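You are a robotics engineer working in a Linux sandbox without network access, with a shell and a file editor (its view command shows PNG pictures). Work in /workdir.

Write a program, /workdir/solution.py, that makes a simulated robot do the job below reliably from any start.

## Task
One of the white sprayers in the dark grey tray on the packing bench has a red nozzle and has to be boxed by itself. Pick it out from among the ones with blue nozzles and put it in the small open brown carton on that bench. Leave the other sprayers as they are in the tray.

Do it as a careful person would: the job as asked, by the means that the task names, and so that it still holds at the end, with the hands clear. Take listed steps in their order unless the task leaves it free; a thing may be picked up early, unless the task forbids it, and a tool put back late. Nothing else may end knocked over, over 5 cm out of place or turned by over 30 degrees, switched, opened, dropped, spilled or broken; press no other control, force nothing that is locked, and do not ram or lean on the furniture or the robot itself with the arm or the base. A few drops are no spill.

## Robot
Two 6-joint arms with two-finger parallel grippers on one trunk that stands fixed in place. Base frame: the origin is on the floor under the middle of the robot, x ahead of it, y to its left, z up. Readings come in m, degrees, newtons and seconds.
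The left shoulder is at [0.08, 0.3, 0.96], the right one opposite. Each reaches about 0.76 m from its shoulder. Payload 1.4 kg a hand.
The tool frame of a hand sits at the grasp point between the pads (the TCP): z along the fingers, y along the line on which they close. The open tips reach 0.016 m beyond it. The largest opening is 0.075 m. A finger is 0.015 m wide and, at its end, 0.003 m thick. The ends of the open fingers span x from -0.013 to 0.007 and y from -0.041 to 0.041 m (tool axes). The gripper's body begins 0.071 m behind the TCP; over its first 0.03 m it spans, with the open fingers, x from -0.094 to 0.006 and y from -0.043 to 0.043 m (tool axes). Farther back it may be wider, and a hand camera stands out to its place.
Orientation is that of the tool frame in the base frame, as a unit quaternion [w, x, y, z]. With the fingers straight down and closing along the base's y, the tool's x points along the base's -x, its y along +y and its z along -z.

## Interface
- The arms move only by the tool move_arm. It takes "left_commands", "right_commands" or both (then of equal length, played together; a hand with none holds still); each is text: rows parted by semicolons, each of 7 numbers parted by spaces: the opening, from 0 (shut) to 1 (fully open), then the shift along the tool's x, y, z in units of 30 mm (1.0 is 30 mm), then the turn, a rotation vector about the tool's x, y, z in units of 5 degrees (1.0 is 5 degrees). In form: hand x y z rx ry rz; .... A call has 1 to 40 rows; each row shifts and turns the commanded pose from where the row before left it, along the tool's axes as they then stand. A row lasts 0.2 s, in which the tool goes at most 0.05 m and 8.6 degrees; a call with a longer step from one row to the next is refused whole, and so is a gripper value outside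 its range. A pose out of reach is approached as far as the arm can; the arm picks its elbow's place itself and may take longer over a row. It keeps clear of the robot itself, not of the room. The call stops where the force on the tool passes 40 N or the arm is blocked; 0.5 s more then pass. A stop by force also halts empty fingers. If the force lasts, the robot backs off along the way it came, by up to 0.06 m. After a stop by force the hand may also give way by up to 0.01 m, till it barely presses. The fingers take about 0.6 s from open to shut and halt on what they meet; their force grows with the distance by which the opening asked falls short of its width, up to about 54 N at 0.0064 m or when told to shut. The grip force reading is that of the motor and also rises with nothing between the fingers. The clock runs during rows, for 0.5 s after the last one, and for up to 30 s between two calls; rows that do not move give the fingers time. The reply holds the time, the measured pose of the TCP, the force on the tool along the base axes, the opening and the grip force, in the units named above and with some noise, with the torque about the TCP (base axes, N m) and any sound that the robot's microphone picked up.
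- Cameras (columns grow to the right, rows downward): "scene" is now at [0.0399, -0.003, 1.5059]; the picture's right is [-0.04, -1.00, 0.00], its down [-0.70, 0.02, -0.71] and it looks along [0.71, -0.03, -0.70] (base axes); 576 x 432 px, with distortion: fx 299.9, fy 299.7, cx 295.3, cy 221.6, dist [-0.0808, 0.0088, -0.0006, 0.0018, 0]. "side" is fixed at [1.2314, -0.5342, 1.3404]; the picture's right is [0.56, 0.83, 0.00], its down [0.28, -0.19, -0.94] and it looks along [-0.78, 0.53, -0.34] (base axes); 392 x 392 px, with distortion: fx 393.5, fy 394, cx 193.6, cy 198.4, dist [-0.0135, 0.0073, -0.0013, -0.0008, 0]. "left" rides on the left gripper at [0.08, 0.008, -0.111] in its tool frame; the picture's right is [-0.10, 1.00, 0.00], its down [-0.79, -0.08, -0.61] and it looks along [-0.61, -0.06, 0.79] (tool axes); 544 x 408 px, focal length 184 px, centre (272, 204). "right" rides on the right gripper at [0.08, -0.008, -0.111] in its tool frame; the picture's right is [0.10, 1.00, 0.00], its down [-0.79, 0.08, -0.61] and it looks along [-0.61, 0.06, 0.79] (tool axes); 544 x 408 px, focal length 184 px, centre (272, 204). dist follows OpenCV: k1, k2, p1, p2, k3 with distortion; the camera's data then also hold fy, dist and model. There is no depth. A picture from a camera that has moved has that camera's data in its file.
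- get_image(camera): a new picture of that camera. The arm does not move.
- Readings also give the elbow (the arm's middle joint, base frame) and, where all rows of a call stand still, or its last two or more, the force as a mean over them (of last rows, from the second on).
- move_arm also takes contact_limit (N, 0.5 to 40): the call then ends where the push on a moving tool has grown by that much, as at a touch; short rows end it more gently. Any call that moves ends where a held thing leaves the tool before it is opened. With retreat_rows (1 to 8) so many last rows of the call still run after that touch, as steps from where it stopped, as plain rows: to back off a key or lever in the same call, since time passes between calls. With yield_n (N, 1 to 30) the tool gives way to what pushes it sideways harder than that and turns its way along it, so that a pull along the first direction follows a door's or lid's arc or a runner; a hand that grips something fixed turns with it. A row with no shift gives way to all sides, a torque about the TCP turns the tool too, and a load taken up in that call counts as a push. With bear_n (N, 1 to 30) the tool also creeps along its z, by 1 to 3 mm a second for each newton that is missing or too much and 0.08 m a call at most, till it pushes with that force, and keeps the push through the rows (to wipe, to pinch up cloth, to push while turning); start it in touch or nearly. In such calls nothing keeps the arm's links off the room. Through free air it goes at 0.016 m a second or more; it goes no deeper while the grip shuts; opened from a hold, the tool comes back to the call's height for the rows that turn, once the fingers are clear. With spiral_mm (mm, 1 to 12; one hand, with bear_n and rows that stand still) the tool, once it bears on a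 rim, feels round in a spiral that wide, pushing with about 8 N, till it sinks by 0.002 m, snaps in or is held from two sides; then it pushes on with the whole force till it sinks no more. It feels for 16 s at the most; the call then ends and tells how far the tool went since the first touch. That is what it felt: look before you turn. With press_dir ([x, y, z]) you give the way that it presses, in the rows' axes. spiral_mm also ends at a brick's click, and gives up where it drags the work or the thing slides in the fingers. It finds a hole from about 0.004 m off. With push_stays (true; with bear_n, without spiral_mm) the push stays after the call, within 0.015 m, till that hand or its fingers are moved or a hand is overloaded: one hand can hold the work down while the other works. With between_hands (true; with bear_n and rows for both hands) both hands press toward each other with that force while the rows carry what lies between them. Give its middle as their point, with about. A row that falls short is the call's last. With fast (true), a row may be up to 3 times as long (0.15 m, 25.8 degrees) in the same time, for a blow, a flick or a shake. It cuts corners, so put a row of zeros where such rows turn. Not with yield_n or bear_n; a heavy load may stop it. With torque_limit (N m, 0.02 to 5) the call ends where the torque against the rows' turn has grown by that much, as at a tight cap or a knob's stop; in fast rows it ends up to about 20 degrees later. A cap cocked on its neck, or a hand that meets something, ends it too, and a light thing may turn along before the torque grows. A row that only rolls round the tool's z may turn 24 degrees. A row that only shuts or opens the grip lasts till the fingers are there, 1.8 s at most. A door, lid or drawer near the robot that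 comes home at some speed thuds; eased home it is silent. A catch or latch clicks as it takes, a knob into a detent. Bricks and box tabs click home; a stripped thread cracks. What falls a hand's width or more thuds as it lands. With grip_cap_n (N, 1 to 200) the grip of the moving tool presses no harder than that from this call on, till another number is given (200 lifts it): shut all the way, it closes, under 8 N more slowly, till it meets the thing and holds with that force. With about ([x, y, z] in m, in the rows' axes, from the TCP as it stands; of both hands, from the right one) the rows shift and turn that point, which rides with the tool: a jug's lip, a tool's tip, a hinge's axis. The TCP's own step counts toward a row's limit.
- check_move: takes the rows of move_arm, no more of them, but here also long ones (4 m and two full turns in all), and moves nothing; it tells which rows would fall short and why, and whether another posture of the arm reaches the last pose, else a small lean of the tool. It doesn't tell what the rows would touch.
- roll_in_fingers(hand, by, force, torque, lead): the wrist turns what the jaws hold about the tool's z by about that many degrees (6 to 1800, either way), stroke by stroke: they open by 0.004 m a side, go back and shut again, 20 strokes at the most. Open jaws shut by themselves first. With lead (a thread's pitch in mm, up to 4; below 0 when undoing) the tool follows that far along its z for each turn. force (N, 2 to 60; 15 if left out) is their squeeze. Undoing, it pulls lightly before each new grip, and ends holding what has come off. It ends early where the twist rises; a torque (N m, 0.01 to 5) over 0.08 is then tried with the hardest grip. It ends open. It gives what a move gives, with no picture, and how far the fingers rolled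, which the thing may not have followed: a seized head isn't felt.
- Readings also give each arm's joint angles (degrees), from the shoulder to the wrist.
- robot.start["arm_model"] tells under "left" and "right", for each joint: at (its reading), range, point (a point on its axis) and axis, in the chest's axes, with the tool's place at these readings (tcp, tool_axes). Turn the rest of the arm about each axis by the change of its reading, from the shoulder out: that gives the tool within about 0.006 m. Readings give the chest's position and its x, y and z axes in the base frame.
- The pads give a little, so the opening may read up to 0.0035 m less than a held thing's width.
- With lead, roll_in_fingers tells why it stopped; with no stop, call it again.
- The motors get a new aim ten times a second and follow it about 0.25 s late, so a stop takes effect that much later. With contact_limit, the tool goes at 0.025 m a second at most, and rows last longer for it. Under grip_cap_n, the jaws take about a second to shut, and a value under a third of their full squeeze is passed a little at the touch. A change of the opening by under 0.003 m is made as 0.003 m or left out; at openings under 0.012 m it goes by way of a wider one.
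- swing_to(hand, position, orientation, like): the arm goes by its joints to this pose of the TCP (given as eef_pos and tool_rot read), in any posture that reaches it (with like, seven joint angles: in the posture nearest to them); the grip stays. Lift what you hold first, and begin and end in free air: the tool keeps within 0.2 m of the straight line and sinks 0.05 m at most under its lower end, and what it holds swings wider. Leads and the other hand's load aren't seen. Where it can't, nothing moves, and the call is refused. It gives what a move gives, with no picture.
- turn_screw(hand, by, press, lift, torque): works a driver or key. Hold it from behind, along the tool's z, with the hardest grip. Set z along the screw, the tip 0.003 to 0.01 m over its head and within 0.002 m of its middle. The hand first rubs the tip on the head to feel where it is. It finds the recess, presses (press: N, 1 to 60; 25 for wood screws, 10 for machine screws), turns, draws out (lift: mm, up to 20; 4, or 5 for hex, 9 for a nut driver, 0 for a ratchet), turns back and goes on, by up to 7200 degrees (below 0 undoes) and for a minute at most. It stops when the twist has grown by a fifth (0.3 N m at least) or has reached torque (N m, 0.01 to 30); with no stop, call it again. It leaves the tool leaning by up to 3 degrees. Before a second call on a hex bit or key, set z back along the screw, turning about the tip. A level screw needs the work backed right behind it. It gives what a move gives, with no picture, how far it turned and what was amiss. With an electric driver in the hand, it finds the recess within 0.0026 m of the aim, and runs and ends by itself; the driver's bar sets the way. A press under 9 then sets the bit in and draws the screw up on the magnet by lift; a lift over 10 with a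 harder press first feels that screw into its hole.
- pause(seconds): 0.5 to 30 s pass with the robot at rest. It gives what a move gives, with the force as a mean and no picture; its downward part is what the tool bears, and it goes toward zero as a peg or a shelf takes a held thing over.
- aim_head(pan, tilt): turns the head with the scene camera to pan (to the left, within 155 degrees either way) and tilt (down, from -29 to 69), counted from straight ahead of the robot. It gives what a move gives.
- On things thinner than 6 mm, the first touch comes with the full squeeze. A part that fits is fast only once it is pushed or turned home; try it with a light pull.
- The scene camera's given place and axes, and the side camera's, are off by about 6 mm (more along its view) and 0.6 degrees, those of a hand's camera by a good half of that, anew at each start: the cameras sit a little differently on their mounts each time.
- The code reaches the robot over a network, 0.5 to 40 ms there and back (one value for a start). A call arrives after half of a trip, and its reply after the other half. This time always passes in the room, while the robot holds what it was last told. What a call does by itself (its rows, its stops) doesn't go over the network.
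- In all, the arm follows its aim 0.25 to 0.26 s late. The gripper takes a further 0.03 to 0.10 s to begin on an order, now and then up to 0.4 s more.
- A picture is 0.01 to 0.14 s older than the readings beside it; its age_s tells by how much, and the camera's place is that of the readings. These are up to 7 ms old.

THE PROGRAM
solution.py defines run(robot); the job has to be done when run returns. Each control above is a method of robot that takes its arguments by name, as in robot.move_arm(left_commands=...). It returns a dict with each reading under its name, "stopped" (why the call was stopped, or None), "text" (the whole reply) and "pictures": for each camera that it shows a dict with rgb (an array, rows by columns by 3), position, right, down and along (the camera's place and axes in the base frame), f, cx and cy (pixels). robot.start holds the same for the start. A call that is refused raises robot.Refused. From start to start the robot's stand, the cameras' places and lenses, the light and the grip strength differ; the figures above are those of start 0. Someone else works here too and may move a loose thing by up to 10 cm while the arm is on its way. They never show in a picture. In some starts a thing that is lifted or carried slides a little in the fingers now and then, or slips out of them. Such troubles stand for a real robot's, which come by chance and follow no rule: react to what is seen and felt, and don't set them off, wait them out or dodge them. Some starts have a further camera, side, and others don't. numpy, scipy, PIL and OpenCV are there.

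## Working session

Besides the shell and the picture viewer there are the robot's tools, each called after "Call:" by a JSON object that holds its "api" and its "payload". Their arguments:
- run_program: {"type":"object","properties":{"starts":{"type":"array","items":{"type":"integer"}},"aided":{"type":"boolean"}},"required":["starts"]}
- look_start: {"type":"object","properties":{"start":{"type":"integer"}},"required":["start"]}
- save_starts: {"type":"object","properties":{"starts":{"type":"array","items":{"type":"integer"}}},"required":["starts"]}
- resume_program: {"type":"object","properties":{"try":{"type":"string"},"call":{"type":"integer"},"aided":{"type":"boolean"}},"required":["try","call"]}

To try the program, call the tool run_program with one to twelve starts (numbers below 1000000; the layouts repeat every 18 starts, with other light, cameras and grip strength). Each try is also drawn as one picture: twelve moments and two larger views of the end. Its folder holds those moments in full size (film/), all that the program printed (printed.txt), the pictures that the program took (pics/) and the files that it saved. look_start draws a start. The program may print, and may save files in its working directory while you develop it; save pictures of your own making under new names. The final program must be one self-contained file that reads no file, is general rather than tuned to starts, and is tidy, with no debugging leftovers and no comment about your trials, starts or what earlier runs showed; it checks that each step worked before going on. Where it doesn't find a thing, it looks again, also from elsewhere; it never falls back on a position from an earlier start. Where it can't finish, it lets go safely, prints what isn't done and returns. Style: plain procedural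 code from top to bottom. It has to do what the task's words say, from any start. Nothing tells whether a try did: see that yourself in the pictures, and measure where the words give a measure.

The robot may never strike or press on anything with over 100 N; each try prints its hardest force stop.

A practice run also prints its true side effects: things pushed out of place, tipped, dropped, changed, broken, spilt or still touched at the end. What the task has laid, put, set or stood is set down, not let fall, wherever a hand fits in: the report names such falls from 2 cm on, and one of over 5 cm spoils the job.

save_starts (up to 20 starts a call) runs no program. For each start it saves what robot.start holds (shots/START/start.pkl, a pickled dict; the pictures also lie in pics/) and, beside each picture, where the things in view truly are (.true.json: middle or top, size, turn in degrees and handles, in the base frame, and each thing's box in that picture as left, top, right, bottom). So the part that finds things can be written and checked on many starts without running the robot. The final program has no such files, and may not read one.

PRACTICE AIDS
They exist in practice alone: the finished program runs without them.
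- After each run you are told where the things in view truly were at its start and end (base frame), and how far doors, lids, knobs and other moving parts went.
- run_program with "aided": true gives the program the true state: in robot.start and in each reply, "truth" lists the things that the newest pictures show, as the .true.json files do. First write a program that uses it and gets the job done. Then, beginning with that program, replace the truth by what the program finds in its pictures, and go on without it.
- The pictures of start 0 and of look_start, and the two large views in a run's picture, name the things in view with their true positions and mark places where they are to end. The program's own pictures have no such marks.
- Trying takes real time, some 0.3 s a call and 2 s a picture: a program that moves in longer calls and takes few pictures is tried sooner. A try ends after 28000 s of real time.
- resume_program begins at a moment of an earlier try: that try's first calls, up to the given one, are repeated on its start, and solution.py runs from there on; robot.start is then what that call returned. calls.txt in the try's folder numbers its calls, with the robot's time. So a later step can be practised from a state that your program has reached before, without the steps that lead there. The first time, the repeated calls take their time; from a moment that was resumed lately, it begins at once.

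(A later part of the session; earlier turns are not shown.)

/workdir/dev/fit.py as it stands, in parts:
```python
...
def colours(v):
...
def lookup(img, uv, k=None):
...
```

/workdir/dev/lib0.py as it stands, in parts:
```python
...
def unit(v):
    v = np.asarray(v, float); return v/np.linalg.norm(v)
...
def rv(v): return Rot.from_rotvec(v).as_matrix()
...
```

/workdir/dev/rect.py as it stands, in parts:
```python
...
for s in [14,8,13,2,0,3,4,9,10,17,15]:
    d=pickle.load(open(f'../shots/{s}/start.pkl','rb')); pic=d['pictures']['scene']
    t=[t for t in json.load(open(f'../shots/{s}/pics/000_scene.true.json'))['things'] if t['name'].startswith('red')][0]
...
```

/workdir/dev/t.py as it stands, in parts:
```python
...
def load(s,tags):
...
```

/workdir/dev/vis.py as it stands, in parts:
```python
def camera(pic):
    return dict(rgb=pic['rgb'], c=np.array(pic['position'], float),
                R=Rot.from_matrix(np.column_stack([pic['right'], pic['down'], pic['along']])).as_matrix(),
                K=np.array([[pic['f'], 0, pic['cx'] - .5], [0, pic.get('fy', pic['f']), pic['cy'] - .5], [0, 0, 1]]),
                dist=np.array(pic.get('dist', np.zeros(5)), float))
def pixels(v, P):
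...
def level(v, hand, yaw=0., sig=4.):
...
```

```bash
cd /workdir/dev; cat vis.py; echo ------; cat fit.py; echo ------; cat t.py; echo -----; cat mont.py
```

```text
def camera(pic):
    return dict(rgb=pic['rgb'], c=np.array(pic['position'], float),
                R=Rot.from_matrix(np.column_stack([pic['right'], pic['down'], pic['along']])).as_matrix(),
                K=np.array([[pic['f'], 0, pic['cx'] - .5], [0, pic.get('fy', pic['f']), pic['cy'] - .5], [0, 0, 1]]),
                dist=np.array(pic.get('dist', np.zeros(5)), float))
def pixels(v, P):
    d = (P - v['c']) @ v['R']
    z = np.maximum(d[..., 2], .01)
    x, y = d[..., 0] / z, d[..., 1] / z
    k1, k2, p1, p2, k3 = v['dist']
    r = np.minimum(x * x + y * y, 3)
    s = 1 + r * (k1 + r * (k2 + r * k3))
    x, y = x * s + 2 * p1 * x * y + p2 * (r + 2 * x * x), y * s + p1 * (r + 2 * y * y) + 2 * p2 * x * y
    return np.stack([v['K'][0, 0] * x + v['K'][0, 2], v['K'][1, 1] * y + v['K'][1, 2]], -1)
def rays(v, uv):
    xy = cv2.undistortPoints(np.asarray(uv, float).reshape(-1, 1, 2), v['K'], v['dist'])[:, 0]
    d = np.c_[xy, np.ones(len(xy))] @ v['R'].T
    return d / np.linalg.norm(d, axis=1, keepdims=True)
def edges(v, hand):
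    g = cv2.cvtColor(v['rgb'], cv2.COLOR_RGB2GRAY)
    L = cv2.createLineSegmentDetector().detect(g)[0][:, 0].astype(float)
    n = np.hypot(*(L[:, 2:] - L[:, :2]).T); m = (L[:, 2:] + L[:, :2]) / 2
    ok = n > 14
    if hand: ok &= ~((m[:, 1] > 175) & (np.abs(m[:, 0] - 283) < 145))
    L, n = L[ok], n[ok]
    N = np.cross(rays(v, L[:, :2]), rays(v, L[:, 2:]))
    return N / np.linalg.norm(N, axis=1, keepdims=True), np.minimum(n, 80)
def level(v, hand, yaw=0., sig=4.):
    N, w = edges(v, hand)
    A = rv([0, 0, yaw])
    def fit(x):
        return np.abs(N @ rv(x).T @ A).min(1)
    g = np.radians(np.arange(-8, 8.1, 1.0)) * (1 if hand else .2)
    X = np.stack(np.meshgrid(g, g, g), -1).reshape(-1, 3)
    D = np.abs(np.einsum('nj,kij,ia->kna', N, Rot.from_rotvec(X).as_matrix(), A, optimize=True)).min(2)
    sc = (np.exp(-(D / .018) ** 2) @ w) / w.sum()
    x = X[np.argmax(sc - .01 * (X ** 2).sum(1) / np.radians(sig) ** 2)]
    for s in (.015, .008, .008):
        k = np.sqrt(w / 30) / (1 + (fit(x) / s) ** 2) / .01
        x = least_squares(lambda x: np.r_[k * fit(x), x / np.radians(sig)], x).x
    return x, np.exp(-(fit(x) / .012) ** 2) @ w / w.sum(), len(N)
------
def chain(pts, n):
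    pts = np.array(pts, float)
    s = np.r_[0, np.cumsum(np.linalg.norm(np.diff(pts, axis=0), axis=1))]
    return CubicSpline(s, pts)(np.linspace(0, s[-1], n))
from scipy.interpolate import CubicSpline
def build(T=[(-5.3,6.4),(-3.9,8.6),(-1.9,10.2),(1,11.5),(5,12.8),(9.2,13.85)], noz=(-2.5,1.6,1.0,1.4), trig=[(-3.7,2.7),(-2.8,4.4),(-1.4,5.7)], tw=.6):
    tube = chain([(u,0,w) for u,w in T], 36) / 100
    a = np.arange(8) * np.pi / 4
    red = [(noz[0]+s*noz[3]*.4, noz[2]*.85*np.cos(b), noz[1]+noz[2]*.85*np.sin(b)) for s in (-1,1) for b in a] + [(noz[0],0,noz[1])]
    red += [(u, n, w) for u,w in chain(trig, 7) for n in (-tw*.9,0,tw*.9)]
    return tube, np.array(red) / 100
TUBE3, RED = build()
WHITE = np.array([(u,0,w) for u,w in [(-4.5,1),(-6,.8),(-7.5,.8),(-8.5,1.8),(-7,2.2),(-5.5,2.2),(-7.8,3.2),(-6,3.6),(-5.6,5),(-6.4,5),(-4.8,4.8)]]) / 100
ANCHOR = RED.mean(0)

def colours(v):
    rgb = v['rgb'].astype(np.float32)
    grey = rgb.mean(2)
    plain = (np.ptp(rgb, axis=2) < .3 * grey) & (grey > 50) & (grey < 235)
    rgb *= grey[plain].mean() / rgb[plain].mean(0)
    r, g, b = cv2.split(cv2.GaussianBlur(rgb, (0, 0), .6))
    v['red'] = np.clip(((r - np.maximum(g, b) - 1.5 * np.maximum(g - b, 0)) / (r + 25) - .12) / .25, 0, 1)
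    v['tan'] = np.clip(((np.minimum(r, 1.5*g) - b) / (r + 20) - .12) / .15, 0, 1) * (g > .52 * r) * (r > .98*g) * (g - b > .25*(r-b))
    v['grey'] = np.minimum(np.minimum(r, g), b)
    v['plain'] = np.clip((.45 - (np.maximum(r, b) - v['grey']) / (np.maximum(r, b) + 20)) / .2, 0, 1)
    return v

def red_spots(v):
    mask = (v['red'] > .5).astype(np.uint8)
    n, lab = cv2.connectedComponents(cv2.dilate(mask, np.ones((5, 5), np.uint8)))
    out = []
    for k in range(1, n):
        y, x = np.nonzero((lab == k) & (mask > 0))
        if len(x) >= 10: out.append(np.c_[x, y].astype(float))
    return out

def prepare(v, spot, dist):
    scale = v['K'][0,0] / dist / np.cos(np.arccos(rays(v, spot.mean(0))[0] @ v['R'][:,2])) ** .5 / 1000   # px per mm
    v['px'] = scale
    v['spot'] = spot[np.linspace(0, len(spot) - 1, min(len(spot), 30)).astype(int)]
    white = np.percentile(v['grey'][max(0,int(spot[:,1].mean()-60*scale)):int(spot[:,1].mean()+60*scale), max(0,int(spot[:,0].mean()-60*scale)):int(spot[:,0].mean()+60*scale)], 90)
    v['white'] = np.clip((v['grey'] / white - .35) / .25, 0, 1) * v['plain']
    g = cv2.GaussianBlur(np.log(v['grey'] + 20), (0, 0), .6)
    h, w = g.shape
    maps = []
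    for a in np.arange(8) * np.pi / 8:
        def at(along, across):
            return cv2.warpAffine(g, np.float32([[1,0,along*np.cos(a)-across*np.sin(a)],[0,1,along*np.sin(a)+across*np.cos(a)]]), (w,h), borderMode=cv2.BORDER_REPLICATE)
        best = 0
        for r in (max(2., 3 * scale), max(2.5, 6 * scale)):
            c, l, q = [(at(-2, s) + at(0, s) + at(2, s)) / 3 for s in (0, -r, r)]
            best = np.maximum(best, np.maximum(np.minimum(c - l, c - q), .4 * np.minimum(l - c, q - c)))
        maps.append(np.tanh(np.maximum(best, 0) / .12) * v['white'])
    v['ridge'] = [np.array([cv2.GaussianBlur(m, (0, 0), s) for m in maps]) * k for s, k in ((max(1.5, 4 * scale), 2), (max(.7, 1.2 * scale), 1.2))]
    return v

def lookup(img, uv, k=None):
    h, w = img.shape[-2:]
    x, y = np.clip(uv[..., 0], 0, w - 1.001), np.clip(uv[..., 1], 0, h - 1.001)
    i, j = y.astype(int), x.astype(int)
    fy, fx = y - i, x - j
    n = i * w + j + (0 if k is None else k * h * w)
    f = img.ravel()
    return (f[n] * (1 - fx) + f[n + 1] * fx) * (1 - fy) + (f[n + w] * (1 - fx) + f[n + w + 1] * fx) * fy, (x == uv[..., 0]) & (y == uv[..., 1])

def likeness(v, A, S, fine, parts=False):
    def put(P): return pixels(v, A[:, None] + np.einsum('nij,mj->nmi', S, P - ANCHOR))
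    t = put(np.vstack([TUBE3, TUBE3[-1] + np.arange(1, 5)[:, None] * (TUBE3[-1] - TUBE3[-2]) * .8]))
    d = np.gradient(t, axis=1)
    k = np.round(np.arctan2(d[..., 1], d[..., 0]) / (np.pi / 8)).astype(int) % 8
    val, seen = lookup(v['ridge'][fine], t, k)
    val = np.where(seen, val, .25)
    tube = val[:, :-4].mean(1) - val[:, -4:].sum(1) / 36
    r = put(RED)
    val, seen = lookup(v['red'], r)
    cover = np.where(seen, val, .6).mean(1)
    gap = np.sqrt(((r[:, :, None] - v['spot']) ** 2).sum(3).min(1))
    full = np.exp(-(gap / (1 + v['px'] * (4 if fine else 7))) ** 2).mean(1)
    val, seen = lookup(v['white'], put(WHITE))
    body = np.where(seen, val, .7).mean(1)
    if parts: return np.array([tube, cover, full, body]).T
    return tube + .5 * cover + .7 * full + .3 * body

def refine(views, A, S, spread, cost=lambda A, S: 0, n=300, rounds=22):
    rng = np.random.default_rng(0)
    mean, C = np.zeros(6), np.diag(np.square(spread))
    for i in range(rounds):
        X = rng.multivariate_normal(mean, C, n); X[0] = mean
        a, s = A + X[:, :3], Rot.from_rotvec(X[:, 3:]).as_matrix() @ S
        sc = np.mean([likeness(v, a, s, int(i >= rounds // 3)) for v in views], 0) - cost(a, s)
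        top = np.argsort(-sc)[:n // 8]
        D = X[top] - mean
        mean, C = X[top].mean(0), .35 * C + .65 * D.T @ D / len(top)
    return sc[top[0]], a[top[0]], s[top[0]]
------
exec(open('lib0.py').read()); exec(open('vis.py').read()); exec(open('fit.py').read())
import sys
def load(s,tags):
    log=pickle.load(open(f'../runs/004_start{s}/log.pkl','rb')); V=[]
    for tag in tags:
        r,m=[(r,m) for t,c,r,m in log if t==tag and c=='left'][0]
        v=colours(camera(r['pictures']['left'])); x,q,n=level(v,1); v['R']=rv(x)@v['R']; v['E']=x; v['pose']=pose(m,'left')
        t=[t for t in log[0][2]['truth']+log[1][2]['truth'] if t['name'].startswith('red')][0]
        S=rv([0,0,np.radians(t['yaw']+180)]); A=np.r_[t['centre'][:2],.884]+S@ANCHOR
        sp=min(red_spots(v),key=lambda p:np.linalg.norm(p.mean(0)-pixels(v,A)))
        V.append(prepare(v,sp,np.linalg.norm(A-v['c'])))
    return V,A,S
def draw(v,A,S,k=2):
    im=cv2.resize(v['rgb'],None,fx=k,fy=k,interpolation=cv2.INTER_CUBIC)
    for P,col in((TUBE3,(0,200,0)),(RED,(0,255,255)),(WHITE,(255,0,255))):
        for p in pixels(v,A+(P-ANCHOR)@S.T): cv2.circle(im,tuple(((p+.5)*k-.5).round().astype(int)),1,col,-1)
    return im
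G0=np.array([.068,0,.133])
if __name__=='__main__':
  ims=[]
  for s in range(1,13):
    V,A,S=load(s,['look','look2','pre','at']); o=[]
    up=lambda a,s:(1-s[:,2,2])*20
    t=time.time()
    for vs in ([V[0]],[V[1]],[V[2]],V[:2],V[:3],V[1:]):
        sc,a,R=refine(vs,A,S,[.008]*3+[.03,.03,.06],up)
        o.append('%.2f %s'%(sc,' '.join('%3.0f'%x for x in (a+R@(G0-ANCHOR)-A-S@(G0-ANCHOR))*1000)))
        if len(vs)==3 and vs[0] is V[0]:
            ang=np.degrees(Rot.from_matrix(R@S.T).as_rotvec()).round(1)
            if s in(3,7): ims+=[draw(v,a,R)[:480,400:900] for v in vs]
    print(s,'|'.join(o),ang)
  print(time.time()-t)
  cv2.imwrite('../v/a.png',np.vstack([np.hstack(ims[:3]),np.hstack(ims[3:])])[...,::-1])
-----
import sys
from PIL import Image, ImageDraw
out,cols,scale=sys.argv[1],int(sys.argv[2]),float(sys.argv[3])
ims=[Image.open(f).convert('RGB') for f in sys.argv[4:]]
w=int(max(i.width for i in ims)*scale);h=int(max(i.height for i in ims)*scale)
W=Image.new('RGB',(w*cols,h*((len(ims)+cols-1)//cols)))
for k,i in enumerate(ims):
    i=i.resize((int(i.width*scale),int(i.height*scale)),Image.BICUBIC)
    ImageDraw.Draw(i).text((3,3),'/'.join(sys.argv[4+k].split('/')[-3:]),fill=(255,255,0))
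    W.paste(i,(w*(k%cols),h*(k//cols)))
W.save(out)
```

View /workdir/start0/pics/000_scene.png

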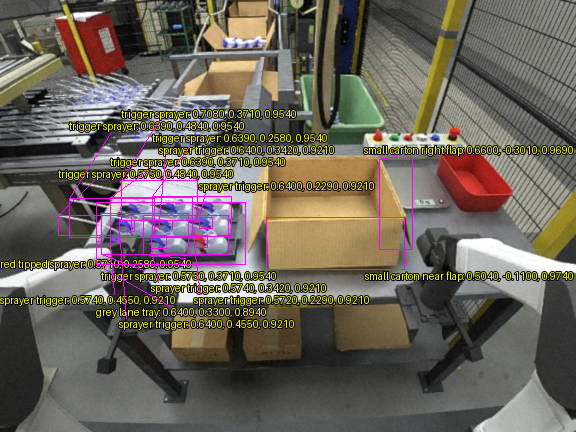

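```bash
cd /workdir; ls runs/004_start3 runs/004_start3/pics; cat runs/004_start3/log.txt | cut -c1-260; python3 dev/mont.py v/m.png 3 1 runs/004_start3/pics/*left.png; python3 dev/mont.py v/m2.png 3 1 runs/004_start3/pics/*scene.png
```

```text
runs/004_start3:
calls.txt
film
film.png
log.pkl
log.txt
pics
printed.txt
solution.py

runs/004_start3/pics:
000_left.json
000_left.png
000_right.json
000_right.png
000_scene.json
000_scene.png
000_side.json
000_side.png
003_scene.json
003_scene.png
005_left.json
005_left.png
006_scene.json
006_scene.png
008_left.json
008_left.png
010_left.json
010_left.png
011_scene.json
011_scene.png
014_left.json
014_left.png
015_scene.json
015_scene.png
017_left.json
017_left.png
019_left.json
019_left.png
020_scene.json
020_scene.png
022_scene.json
022_scene.png
023_left.json
023_left.png
025_left.json
025_left.png
026_scene.json
026_scene.png
027_right.json
027_right.png
034_left.json
034_left.png
035_scene.json
035_scene.png
038_left.json
038_left.png
039_scene.json
039_scene.png
041_scene.json
041_scene.png
go [0.3 0.3 1. ] err [-0.0011 -0.0003 -0.0046] [ 0.1  0.7 -0.1] q [-0.2, 3.0, 0.0, 98.1, 79.6, 89.5, -0.3] F [-1.8, 0.9, -2.6] w 0.075 0.2 stop None t 1.4 []
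go [0.33 0.3  1.12] err [-0.0015  0.0001 -0.0004] [ 0.3  0.7 -0. ] q [0.2, -24.3, 0.0, 99.3, 60.8, 90.3, 0.0] F [-1.6, 0.2, -1.1] w 0.075 0.1 stop None t 3.5 []
## start [0.571, 0.258, 0.954] -88.0 0 [0.884, 1.024] [0.528, -0.11, 1.032] [0.0, -1.0, 0.0]
go [0.4966 0.2786 1.1626] err [-0.0025 -0.0002  0.0048] [ 0.7 -0.3  0.1] q [-14.1, -1.2, 0.0, 92.7, 28.8, 56.1, 67.1] F [0.0, -0.8, 2.6] w 0.0529 0.0 stop None t 6.6 []
## look [0.571, 0.258, 0.954] -88.0 0 [0.884, 1.024] [0.528, -0.11, 1.032] [0.0, -1.0, 0.0]
go [0.5215 0.3173 1.08  ] err [-0.0012 -0.0011  0.0066] [ 0.1 -0.   0.3] q [-19.0, 6.0, 0.0, 103.2, 13.0, 51.7, 64.4] F [-0.1, -0.8, 2.3] w 0.0529 0.1 stop None t 7.9 []
## look2 [0.571, 0.258, 0.954] -88.0 0 [0.884, 1.024] [0.528, -0.11, 1.032] [0.0, -1.0, 0.0]
go [0.538  0.3398 1.0317] err [0.0001 0.0005 0.0072] [ 0.2 -0.2  0.2] q [-21.5, 13.2, 0.0, 105.5, 4.5, 49.6, 62.6] F [-3.1, -1.4, 0.5] w 0.0529 0.0 stop None t 8.9 []
## pre [0.571, 0.258, 0.954] -88.0 0 [0.884, 1.024] [0.528, -0.11, 1.032] [0.0, -1.0, 0.0]
go [0.538  0.3398 1.0317] err [-0.      0.0005  0.0071] [ 0.2 -0.2  0.2] q [-21.5, 13.2, 0.0, 105.5, 4.5, 49.7, 62.6] F [-0.7, -1.4, 0.7] w 0.0529 0.1 stop None t 9.6 []
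go [0.5711 0.3248 1.0149] err [-0.0045  0.0006  0.0012] [-0.1  0.4 -0.4] q [-18.2, 19.5, 0.0, 102.7, 0.3, 51.8, 64.6] F [-4.4, -0.5, -0.6] w 0.0529 0.0 stop None t 10.9 []
## at [0.571, 0.258, 0.954] -88.0 0 [0.884, 1.024] [0.528, -0.11, 1.032] [0.0, -1.0, 0.0]
go [0.5711 0.3248 1.0149] err [-0.0027  0.0013  0.0029] [ 0.  -0.1 -0.2] q [-18.2, 19.6, 0.0, 102.5, -0.1, 52.0, 64.8] F [-3.0, -0.8, 0.1] w 0.0031 26.6 stop None t 14.3 []
## shut [0.576, 0.253, 0.96] -87.0 3 [0.887, 1.034] [0.528, -0.11, 1.032] [0.0, -1.0, 0.0]
go [0.5661 0.3248 1.0749] err [ 0.0003  0.0006 -0.011 ] [-0.3  1.  -0.2] q [-18.1, 17.2, 0.0, 94.3, 11.6, 52.0, 64.8] F [0.0, -0.2, -2.7] w 0.0031 26.0 stop None t 15.8 []
## lift [0.573, 0.251, 1.006] -87.0 5 [0.932, 1.08] [0.528, -0.11, 1.032] [0.0, -1.0, 0.0]
plan [ 0.6487 -0.0851] [77. 19. -9.] [ 0.628  -0.0841] [ 71.  -6. -22.] [0.053  0.0328 0.0293 0.1431]
go [0.5411 0.3248 1.2049] err [-0.0011 -0.0022  0.0035] [ 0.5 -0.6  0.3] q [-18.9, 15.0, 0.0, 64.4, 42.3, 51.9, 64.4] F [-2.0, -1.1, -0.9] w 0.0031 26.4 stop None t 18.1 []
## high [0.549, 0.247, 1.151] -87.0 3 [1.078, 1.223] [0.528, -0.11, 1.032] [0.0, -1.0, 0.0]
go [0.6138 0.0062 1.1821] err [-0.0022  0.0013 -0.003 ] [ 0.6  0.7 -0.3] q [17.0, 33.1, 0.0, 66.2, -5.3, 61.0, 79.8] F [-9.1, 3.4, -4.1] w 0.0031 25.9 stop None t 20.8 []
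## over [0.604, -0.077, 1.131] -112.0 18 [1.05, 1.213] [0.528, -0.11, 1.032] [0.0, -1.0, 0.0]
go [ 0.6154 -0.006   1.1566] err [-0.0028  0.0003  0.0085] [-0.4 -0.8 -0.5] q [19.4, 33.1, 0.0, 66.2, -2.7, 66.6, 75.6] F [0.5, -0.1, 1.5] w 0.0031 25.6 stop None t 21.8 []
go [ 0.6183 -0.0191  1.1335] err [-0.0025  0.0018 -0.0001] [ 0.2  0.5 -0.3] q [21.7, 34.5, 0.0, 65.6, 2.3, 72.7, 71.5] F [-7.0, 3.5, -3.2] w 0.0031 25.5 stop None t 22.7 []
go [ 0.6224 -0.0328  1.1102] err [-0.0022  0.0017  0.0006] [-0.1  0.3 -0.1] q [24.2, 37.1, 0.0, 62.3, 6.6, 79.0, 68.5] F [-11.4, 5.5, -4.7] w 0.0031 26.7 stop None t 23.6 []
go [ 0.6277 -0.047   1.0857] err [-0.0026  0.003   0.0016] [-0.   0.2 -0.1] q [26.6, 40.8, 0.0, 57.3, 11.8, 85.0, 65.6] F [-12.5, 7.2, -4.9] w 0.0031 26.5 stop None t 24.5 []
go [ 0.6341 -0.0614  1.0598] err [-0.0017  0.0018  0.0023] [-0.1 -0.1 -0.4] q [28.9, 46.7, 0.0, 49.0, 17.7, 90.4, 63.2] F [-8.7, 4.8, -2.8] w 0.0031 26.1 stop None t 26.1 []
## down [0.642, -0.114, 0.979] -99.0 18 [0.884, 1.075] [0.528, -0.11, 1.032] [0.0, -1.0, 0.0]
go [ 0.6341 -0.0614  1.0598] err [-0.0015  0.0026  0.0028] [-0.2  0.  -0.2] q [28.8, 46.7, 0.0, 49.1, 17.6, 90.3, 63.3] F [-0.4, -1.1, 0.2] w 0.03 0.0 stop None t 27.8 []
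go [ 0.5936 -0.0399  1.0898] err [ 0.0027 -0.0001 -0.0068] [ 0.4  0.6 -0.3] q [29.0, 35.0, 0.0, 63.4, 15.8, 90.6, 63.2] F [6.7, -3.6, 1.4] w 0.03 0.0 stop None t 29.5 []
## back [0.646, -0.092, 0.956] -93.0 0 [0.886, 1.026] [0.528, -0.11, 1.032] [0.0, -1.0, 0.0]
go [0.35 0.2  1.15] err [ 0.0028 -0.0008  0.0046] [ 0.3 -0.5  0.2] q [-0.2, -32.2, 0.0, 115.6, 32.5, 64.7, 50.7] F [2.2, -2.0, 2.2] w 0.03 0.0 stop None t 32.5 []
## end [0.646, -0.092, 0.956] -93.0 0 [0.886, 1.026] [0.528, -0.11, 1.032] [0.0, -1.0, 0.0]
```

View /workdir/v/m.png

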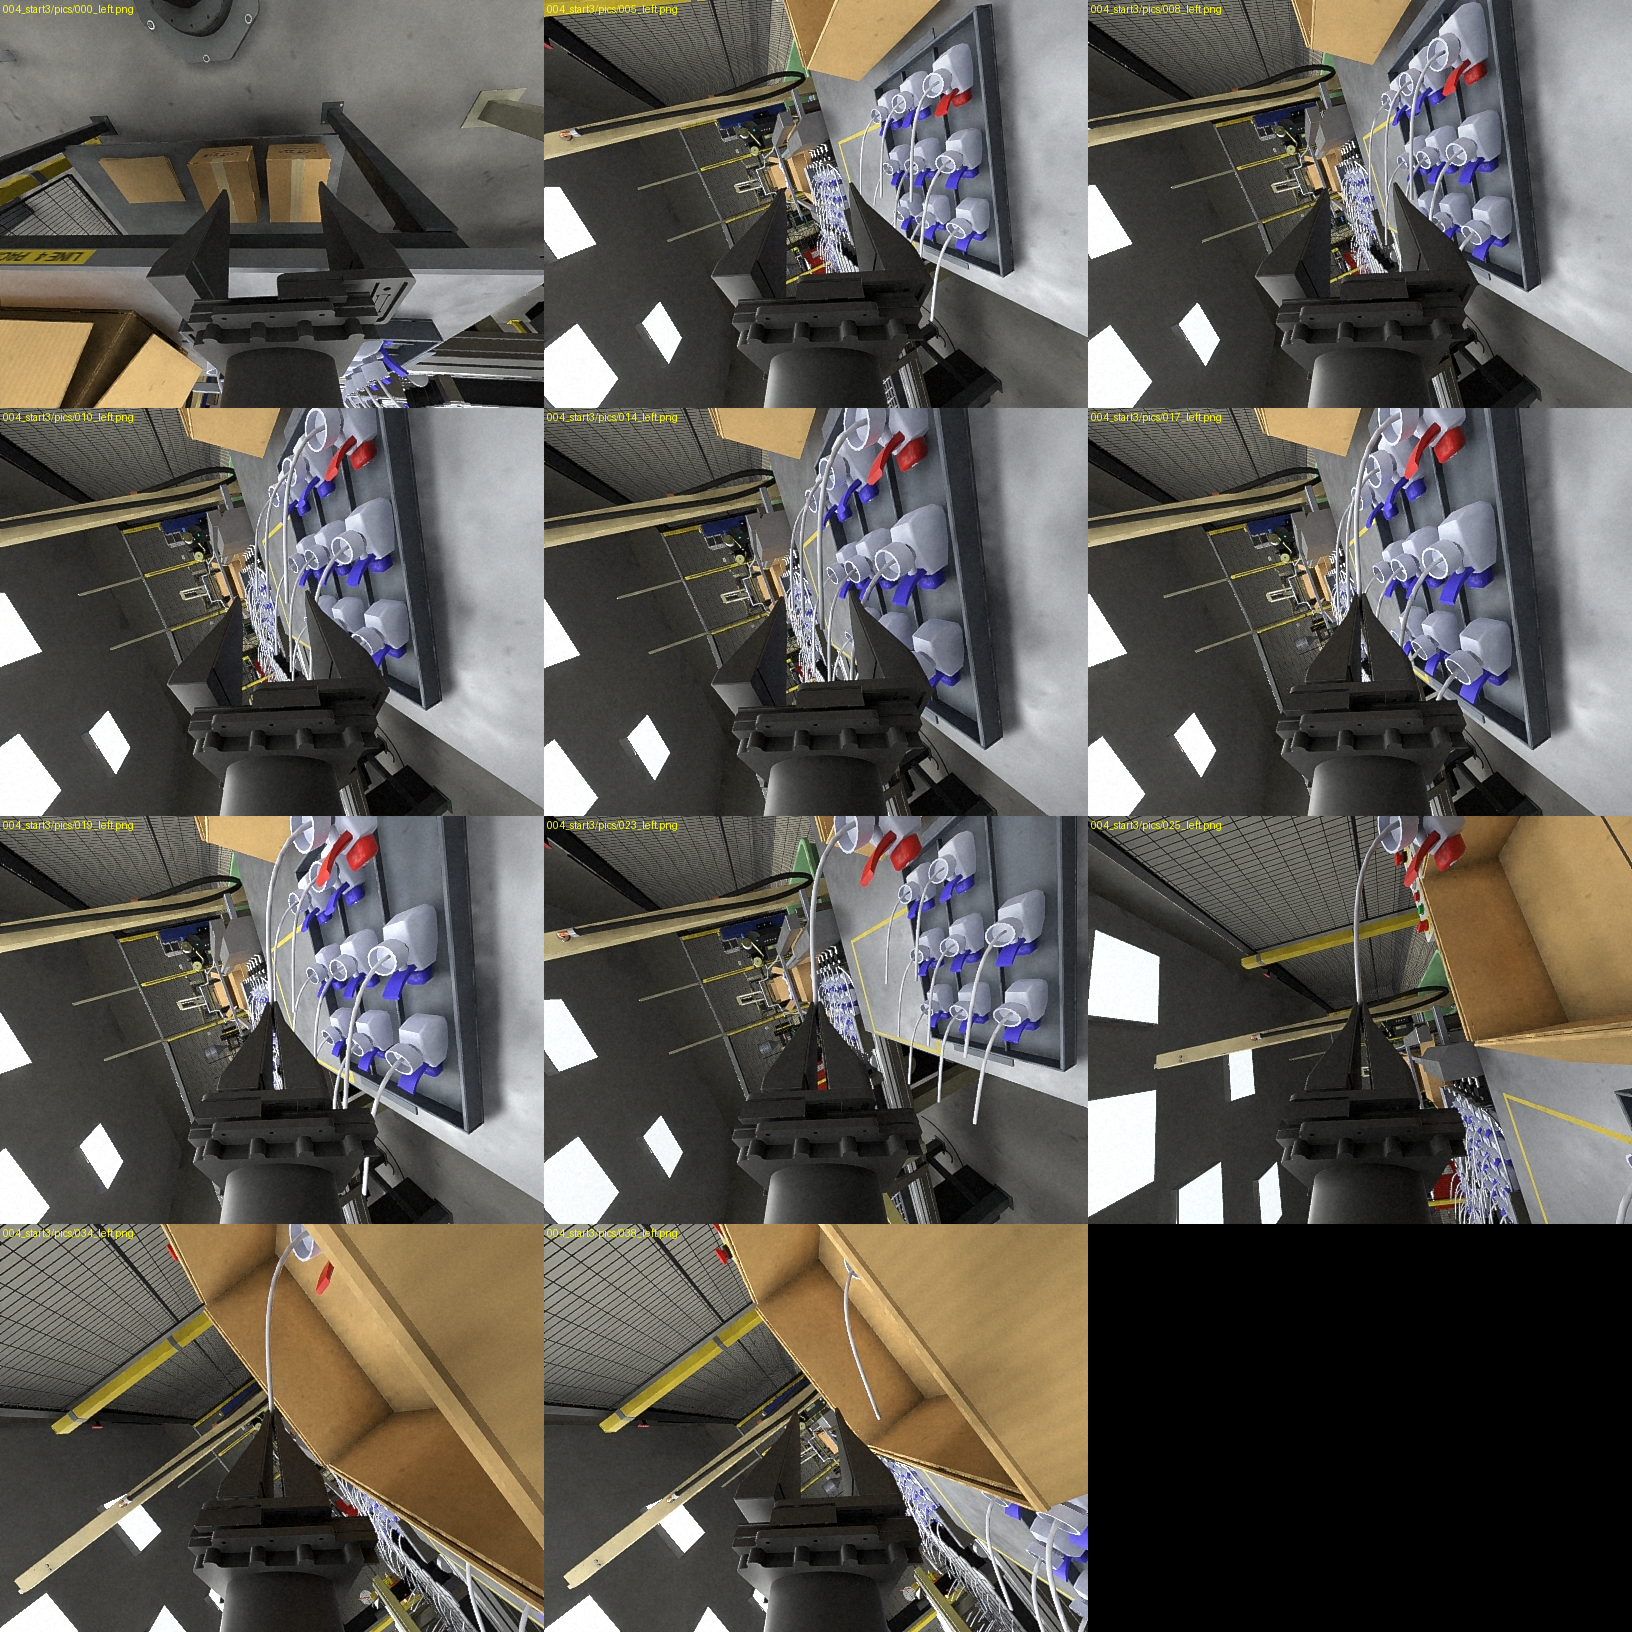

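View /workdir/v/m2.png

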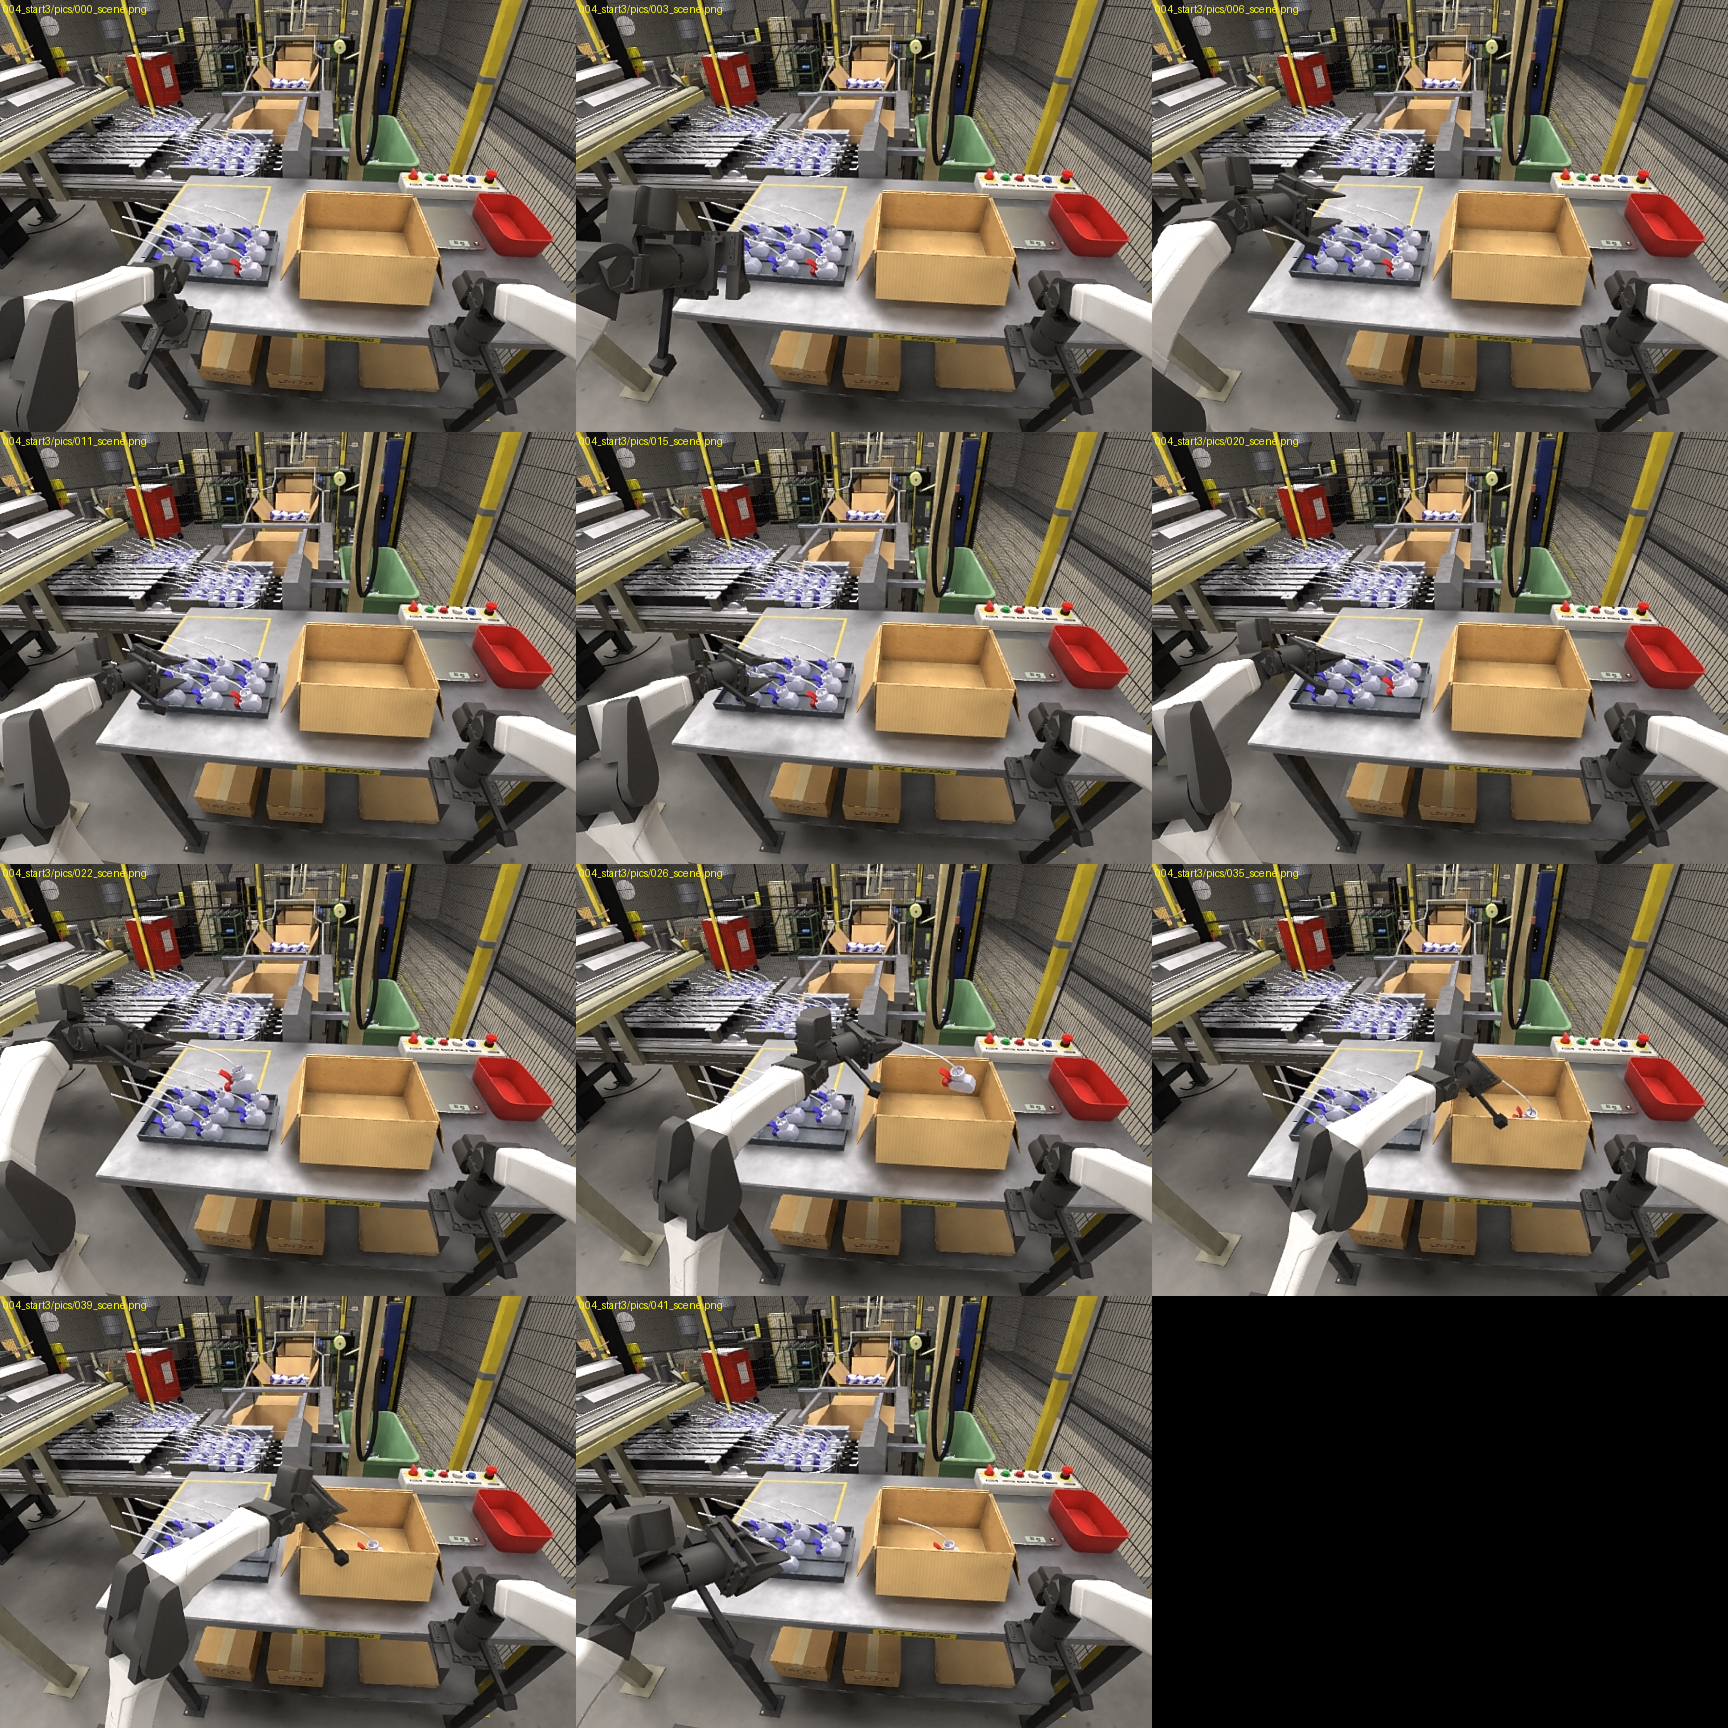

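```bash
cd /workdir; cat runs/004_start3/printed.txt | cut -c1-600 | head -30; python3 - <<'E'
import json,pickle
t=json.load(open('shots/0/pics/000_scene.true.json'))
t=t if isinstance(t,list) else list(t.values())[0]
for x in t:
    if 'sprayer' not in x['name']: print(x)
import glob
names=set()
for f in glob.glob('shots/*/pics/*.true.json'):
    t=json.load(open(f)); t=t if isinstance(t,list) else list(t.values())[0]
    names|={x['name'] for x in t}
print(names)
E
python3 dev/mont.py v/m.png 4 .75 $(for i in 0 1 2 4 5 7 8 10 11 13 14 16; do echo shots/$i/pics/000_scene.png; done)
```

```text
Traceback (most recent call last):
  File "<stdin>", line 4, in <module>
TypeError: 'float' object is not iterable
```

View /workdir/v/m.png

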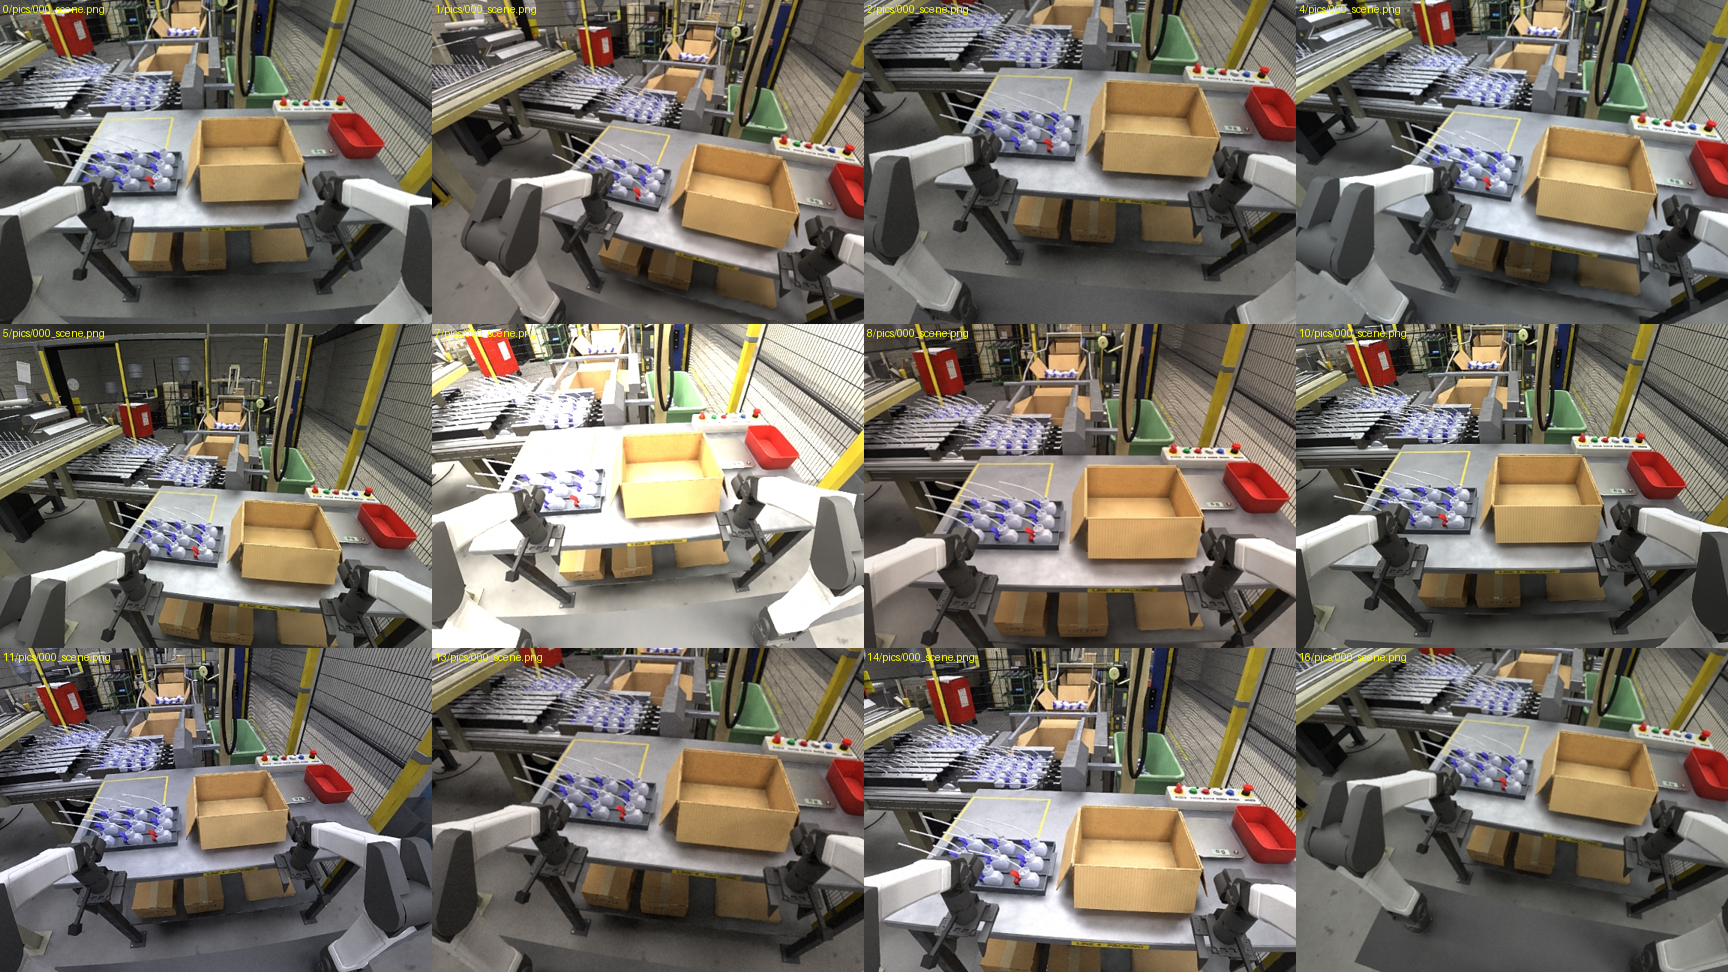

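```bash
cd /workdir; python3 - <<'E'
import json,pickle,glob
t=json.load(open('shots/0/pics/000_scene.true.json'))
print(t.keys())
names={}
for f in glob.glob('shots/*/pics/*.true.json'):
    t=json.load(open(f))
    for k,v in t.items():
        if isinstance(v,list) and v and isinstance(v[0],dict):
            for x in v: names[x['name']]=x
for n,x in names.items(): print(x)
E
cat runs/004_start3/calls.txt | tail -5
```

```text
dict_keys(['time_s', 'things'])
{'name': 'red tipped sprayer', 'centre': [0.521, 0.258, 0.954], 'size': [0.188, 0.029, 0.14], 'yaw': -88.0, 'tilt': 0, 'foot_top_z': [0.884, 1.024], 'box': [197, 349, 225, 400]}
{'name': 'trigger sprayer', 'centre': [0.589, 0.484, 0.954], 'size': [0.188, 0.029, 0.14], 'yaw': -89.0, 'tilt': 0, 'foot_top_z': [0.884, 1.024], 'box': [358, 345, 417, 408]}
{'name': 'sprayer trigger', 'centre': [0.59, 0.455, 0.921], 'moves': 'turns', 'axis': [1.0, 0.02, 0.0], 'pivot': [0.59, 0.445, 0.904], 'now': -0.0, 'shut_open': [0.0, 20.0], 'box': [409, 370, 425, 379]}
{'name': 'small carton near flap', 'centre': [0.454, -0.11, 0.974], 'handles': [[0.435, -0.11, 0.926]], 'moves': 'turns', 'axis': [0.0, -1.0, 0.0], 'pivot': [0.478, -0.11, 1.032], 'now': 158.0, 'shut_open': [-90.0, 158.0], 'box': [0, 321, 70, 408]}
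{'name': 'grey lane tray', 'centre': [0.59, 0.33, 0.894], 'size': [0.41, 0.21, 0.028], 'yaw': -90.0, 'tilt': 0, 'foot_top_z': [0.88, 0.908], 'box': [169, 295, 486, 365]}
{'name': 'small carton right flap', 'centre': [0.61, -0.301, 0.969], 'handles': [[0.61, -0.32, 0.921]], 'moves': 'turns', 'axis': [1.0, 0.0, 0.0], 'pivot': [0.61, -0.277, 1.027], 'now': 158.0, 'shut_open': [-90.0, 158.0]}
{'name': 'small open carton', 'top': [0.61, -0.11, 0.886], 'size': [0.314, 0.244], 'yaw': -90.0}
36 29.5 s move_arm
37 29.5 s get_image
38 29.6 s get_image
39 32.5 s move_arm
40 32.5 s get_image
```

```bash
cd /workdir/dev; cat > box.py <<'E'
HALF = np.array([.13, .165]); WALL = .008; RIM = .15; FLAP = np.array([.047, .116])
def carton_outline():
    P, N = [], []
    for k in (0, 1):
        for s in (-1, 1):
            out, along = np.eye(3)[k] * s, np.eye(3)[1 - k]
            top = out * (HALF[k] + .002) + [0, 0, RIM]
            hang = out * FLAP[0] - [0, 0, FLAP[1]]
            for t in np.linspace(-.95, .95, 16):
                P += [top + along * t * HALF[1 - k], top + hang + along * t * HALF[1 - k]]
                N += [along, along]
            for t in np.linspace(.1, .95, 7):
                for e in (-1, 1):
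                    P.append(top + hang * t + along * e * (HALF[1 - k] - .002)); N.append(unit(hang))
    return np.array(P), np.array(N)
OUTLINE, OUTLINE_DIR = carton_outline()
MOUTH = np.array([(x * HALF[0], y * HALF[1], RIM) for x in np.linspace(-.85, .85, 5) for y in np.linspace(-.85, .85, 6)])

def carton_likeness(v, Q, d):
    S = Rot.from_rotvec(Q[:, 3:] * [0, 0, 1]).as_matrix()
    def put(P): return pixels(v, Q[:, None, :3] + np.einsum('nij,mj->nmi', S, P))
    a = put(OUTLINE)
    t = put(OUTLINE + OUTLINE_DIR * .002) - a
    n = t[..., ::-1] * [1, -1] / (np.linalg.norm(t, axis=2, keepdims=True) + 1e-9)
    mid = put(MOUTH)
    n *= np.sign(((a - mid.mean(1)[:, None]) * n).sum(2))[..., None]
    img = cv2.GaussianBlur(v['tan'], (0, 0), d * .6)
    (i, s1), (o, s2) = lookup(img, a - n * d), lookup(img, a + n * d)
    return ((i - o) * s1 * s2).mean(1) + .3 * lookup(img, mid)[0].mean(1)

def search(score, spread, n=300, rounds=22):
    rng = np.random.default_rng(0)
    mean, C = np.zeros(len(spread)), np.diag(np.square(spread))
    for i in range(rounds):
        X = rng.multivariate_normal(mean, C, n); X[0] = mean
        sc = score(X, i / rounds)
        top = np.argsort(-sc)[:n // 8]
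        D = X[top] - mean
        mean, C = X[top].mean(0), .35 * C + .65 * D.T @ D / len(top)
    return sc[top[0]], X[top[0]]

def find_carton(v):
    Q = np.array([(x, y, .88, 0) for x in np.arange(.4, .9, .025) for y in np.arange(-.5, .5, .025)])
    q = Q[np.argmax(carton_likeness(v, Q, 8))]
    sc, x = search(lambda X, t: carton_likeness(v, q + X, 6 if t < .25 else 3 if t < .5 else 1.5), [.02, .02, .03, .1], 200, 20)
    return sc, q + x
E
cat > tb.py <<'E'
exec(open('t.py').read().split("if __name__")[0]); exec(open('box.py').read())
import json,glob
def drawbox(v,q,k=1):
    im=cv2.resize(v['rgb'],None,fx=k,fy=k,interpolation=cv2.INTER_CUBIC)
    for p in pixels(v,q[:3]+OUTLINE@rv([0,0,q[3]]).T): cv2.circle(im,tuple(((p+.5)*k-.5).round().astype(int).clip(-999,9999).tolist()),1,(255,0,255),-1)
    return im
TR={0:(.66,-.11),1:(.61,-.11),2:(.66,-.16)}
if __name__=='__main__':
  ims=[]
  for s in range(18):
    st=pickle.load(open(f'../shots/{s}/start.pkl','rb'))
    th=[x for f in glob.glob(f'../shots/{s}/pics/*.true.json') for x in json.load(open(f))['things'] if x['name']=='small carton near flap'][0]
    c=np.array([th['pivot'][0]+.132,th['pivot'][1],.88,0])
    v=colours(camera(st['pictures']['scene'])); o=[]
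    for lev in (0,1):
        if lev: x,qq,n=level(v,0); v['R']=rv(x)@v['R']
        t=time.time(); sc,q=find_carton(v)
        o.append('%.2f %s'%(sc,' '.join('%4.0f'%a for a in (q-c)*[1000,1000,1000,573])))
    print(s,c[:2],*o,'%.2f'%(time.time()-t),sep=' | ')
    if s in(0,1,7,11):
        m=pixels(v,q[:3]+[0,0,.1]).astype(int)*2
        ims.append(np.vstack([drawbox(v,q,2)[m[1]-160:m[1]+160,m[0]-210:m[0]+210],np.repeat(cv2.resize((v['tan']*255).astype(np.uint8),None,fx=2,fy=2)[m[1]-160:m[1]+160,m[0]-210:m[0]+210,None],3,2)]))
  cv2.imwrite('../v/a.png',np.hstack(ims)[...,::-1])
E
python3 tb.py
```

```text
0 | [ 0.66 -0.11] | 0.63    5   -3    1  -10 | 0.63    5   -6    1  -11 | 0.24
1 | [ 0.61 -0.11] | 0.62    1   -3    4   -5 | 0.62    0   -9    5   -9 | 0.23
2 | [ 0.66 -0.16] | 0.61   -4  -10   -0  -13 | 0.60    1   -7    4  -12 | 0.23
3 | [ 0.66 -0.11] | 0.62   -0   -7    5   -6 | 0.63   -1   -6    6  -12 | 0.23
4 | [ 0.61 -0.11] | 0.61    9   -1   -2   -7 | 0.62    8    1   -2   -8 | 0.23
5 | [ 0.66 -0.16] | 0.61   -6  -10   -2  -15 | 0.61   -2  -11    2  -14 | 0.23
6 | [ 0.66 -0.11] | 0.64    4    6    6   -6 | 0.64    1   -3    5  -12 | 0.27
7 | [ 0.61 -0.11] | 0.41  -28   -5   21  -20 | 0.40  -17    6   12    6 | 0.23
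8 | [ 0.66 -0.16] | 0.60   -7   -5   -6  -10 | 0.60    1   -5    2  -11 | 0.22
9 | [ 0.66 -0.11] | 0.63   -3   -1   10  -10 | 0.63   -7    0    5  -10 | 0.24
10 | [ 0.61 -0.11] | 0.64    3   17    9   -3 | 0.63    2    3    8   -9 | 0.23
11 | [ 0.66 -0.16] | 0.63    5   -1    7  -18 | 0.63    5    3    4  -11 | 0.24
12 | [ 0.61 -0.11] | 0.62    8   -2   10   -8 | 0.62   -1    1    3   -7 | 0.24
13 | [ 0.66 -0.16] | 0.60    1   -3   -1  -20 | 0.60    2    2   -2  -12 | 0.24
14 | [ 0.61 -0.11] | 0.61   -0    6   -0  -13 | 0.61    5   10    2   -7 | 0.22
15 | [ 0.66 -0.16] | 0.61    6   -1    7  -11 | 0.62    3   -2    6  -13 | 0.23
16 | [ 0.66 -0.16] | 0.61   -1    2    1  -11 | 0.61    2   -3    5  -14 | 0.23
17 | [ 0.66 -0.16] | 0.60    7  -18   16   -8 | 0.58    6   -4    7   -5 | 0.23
```

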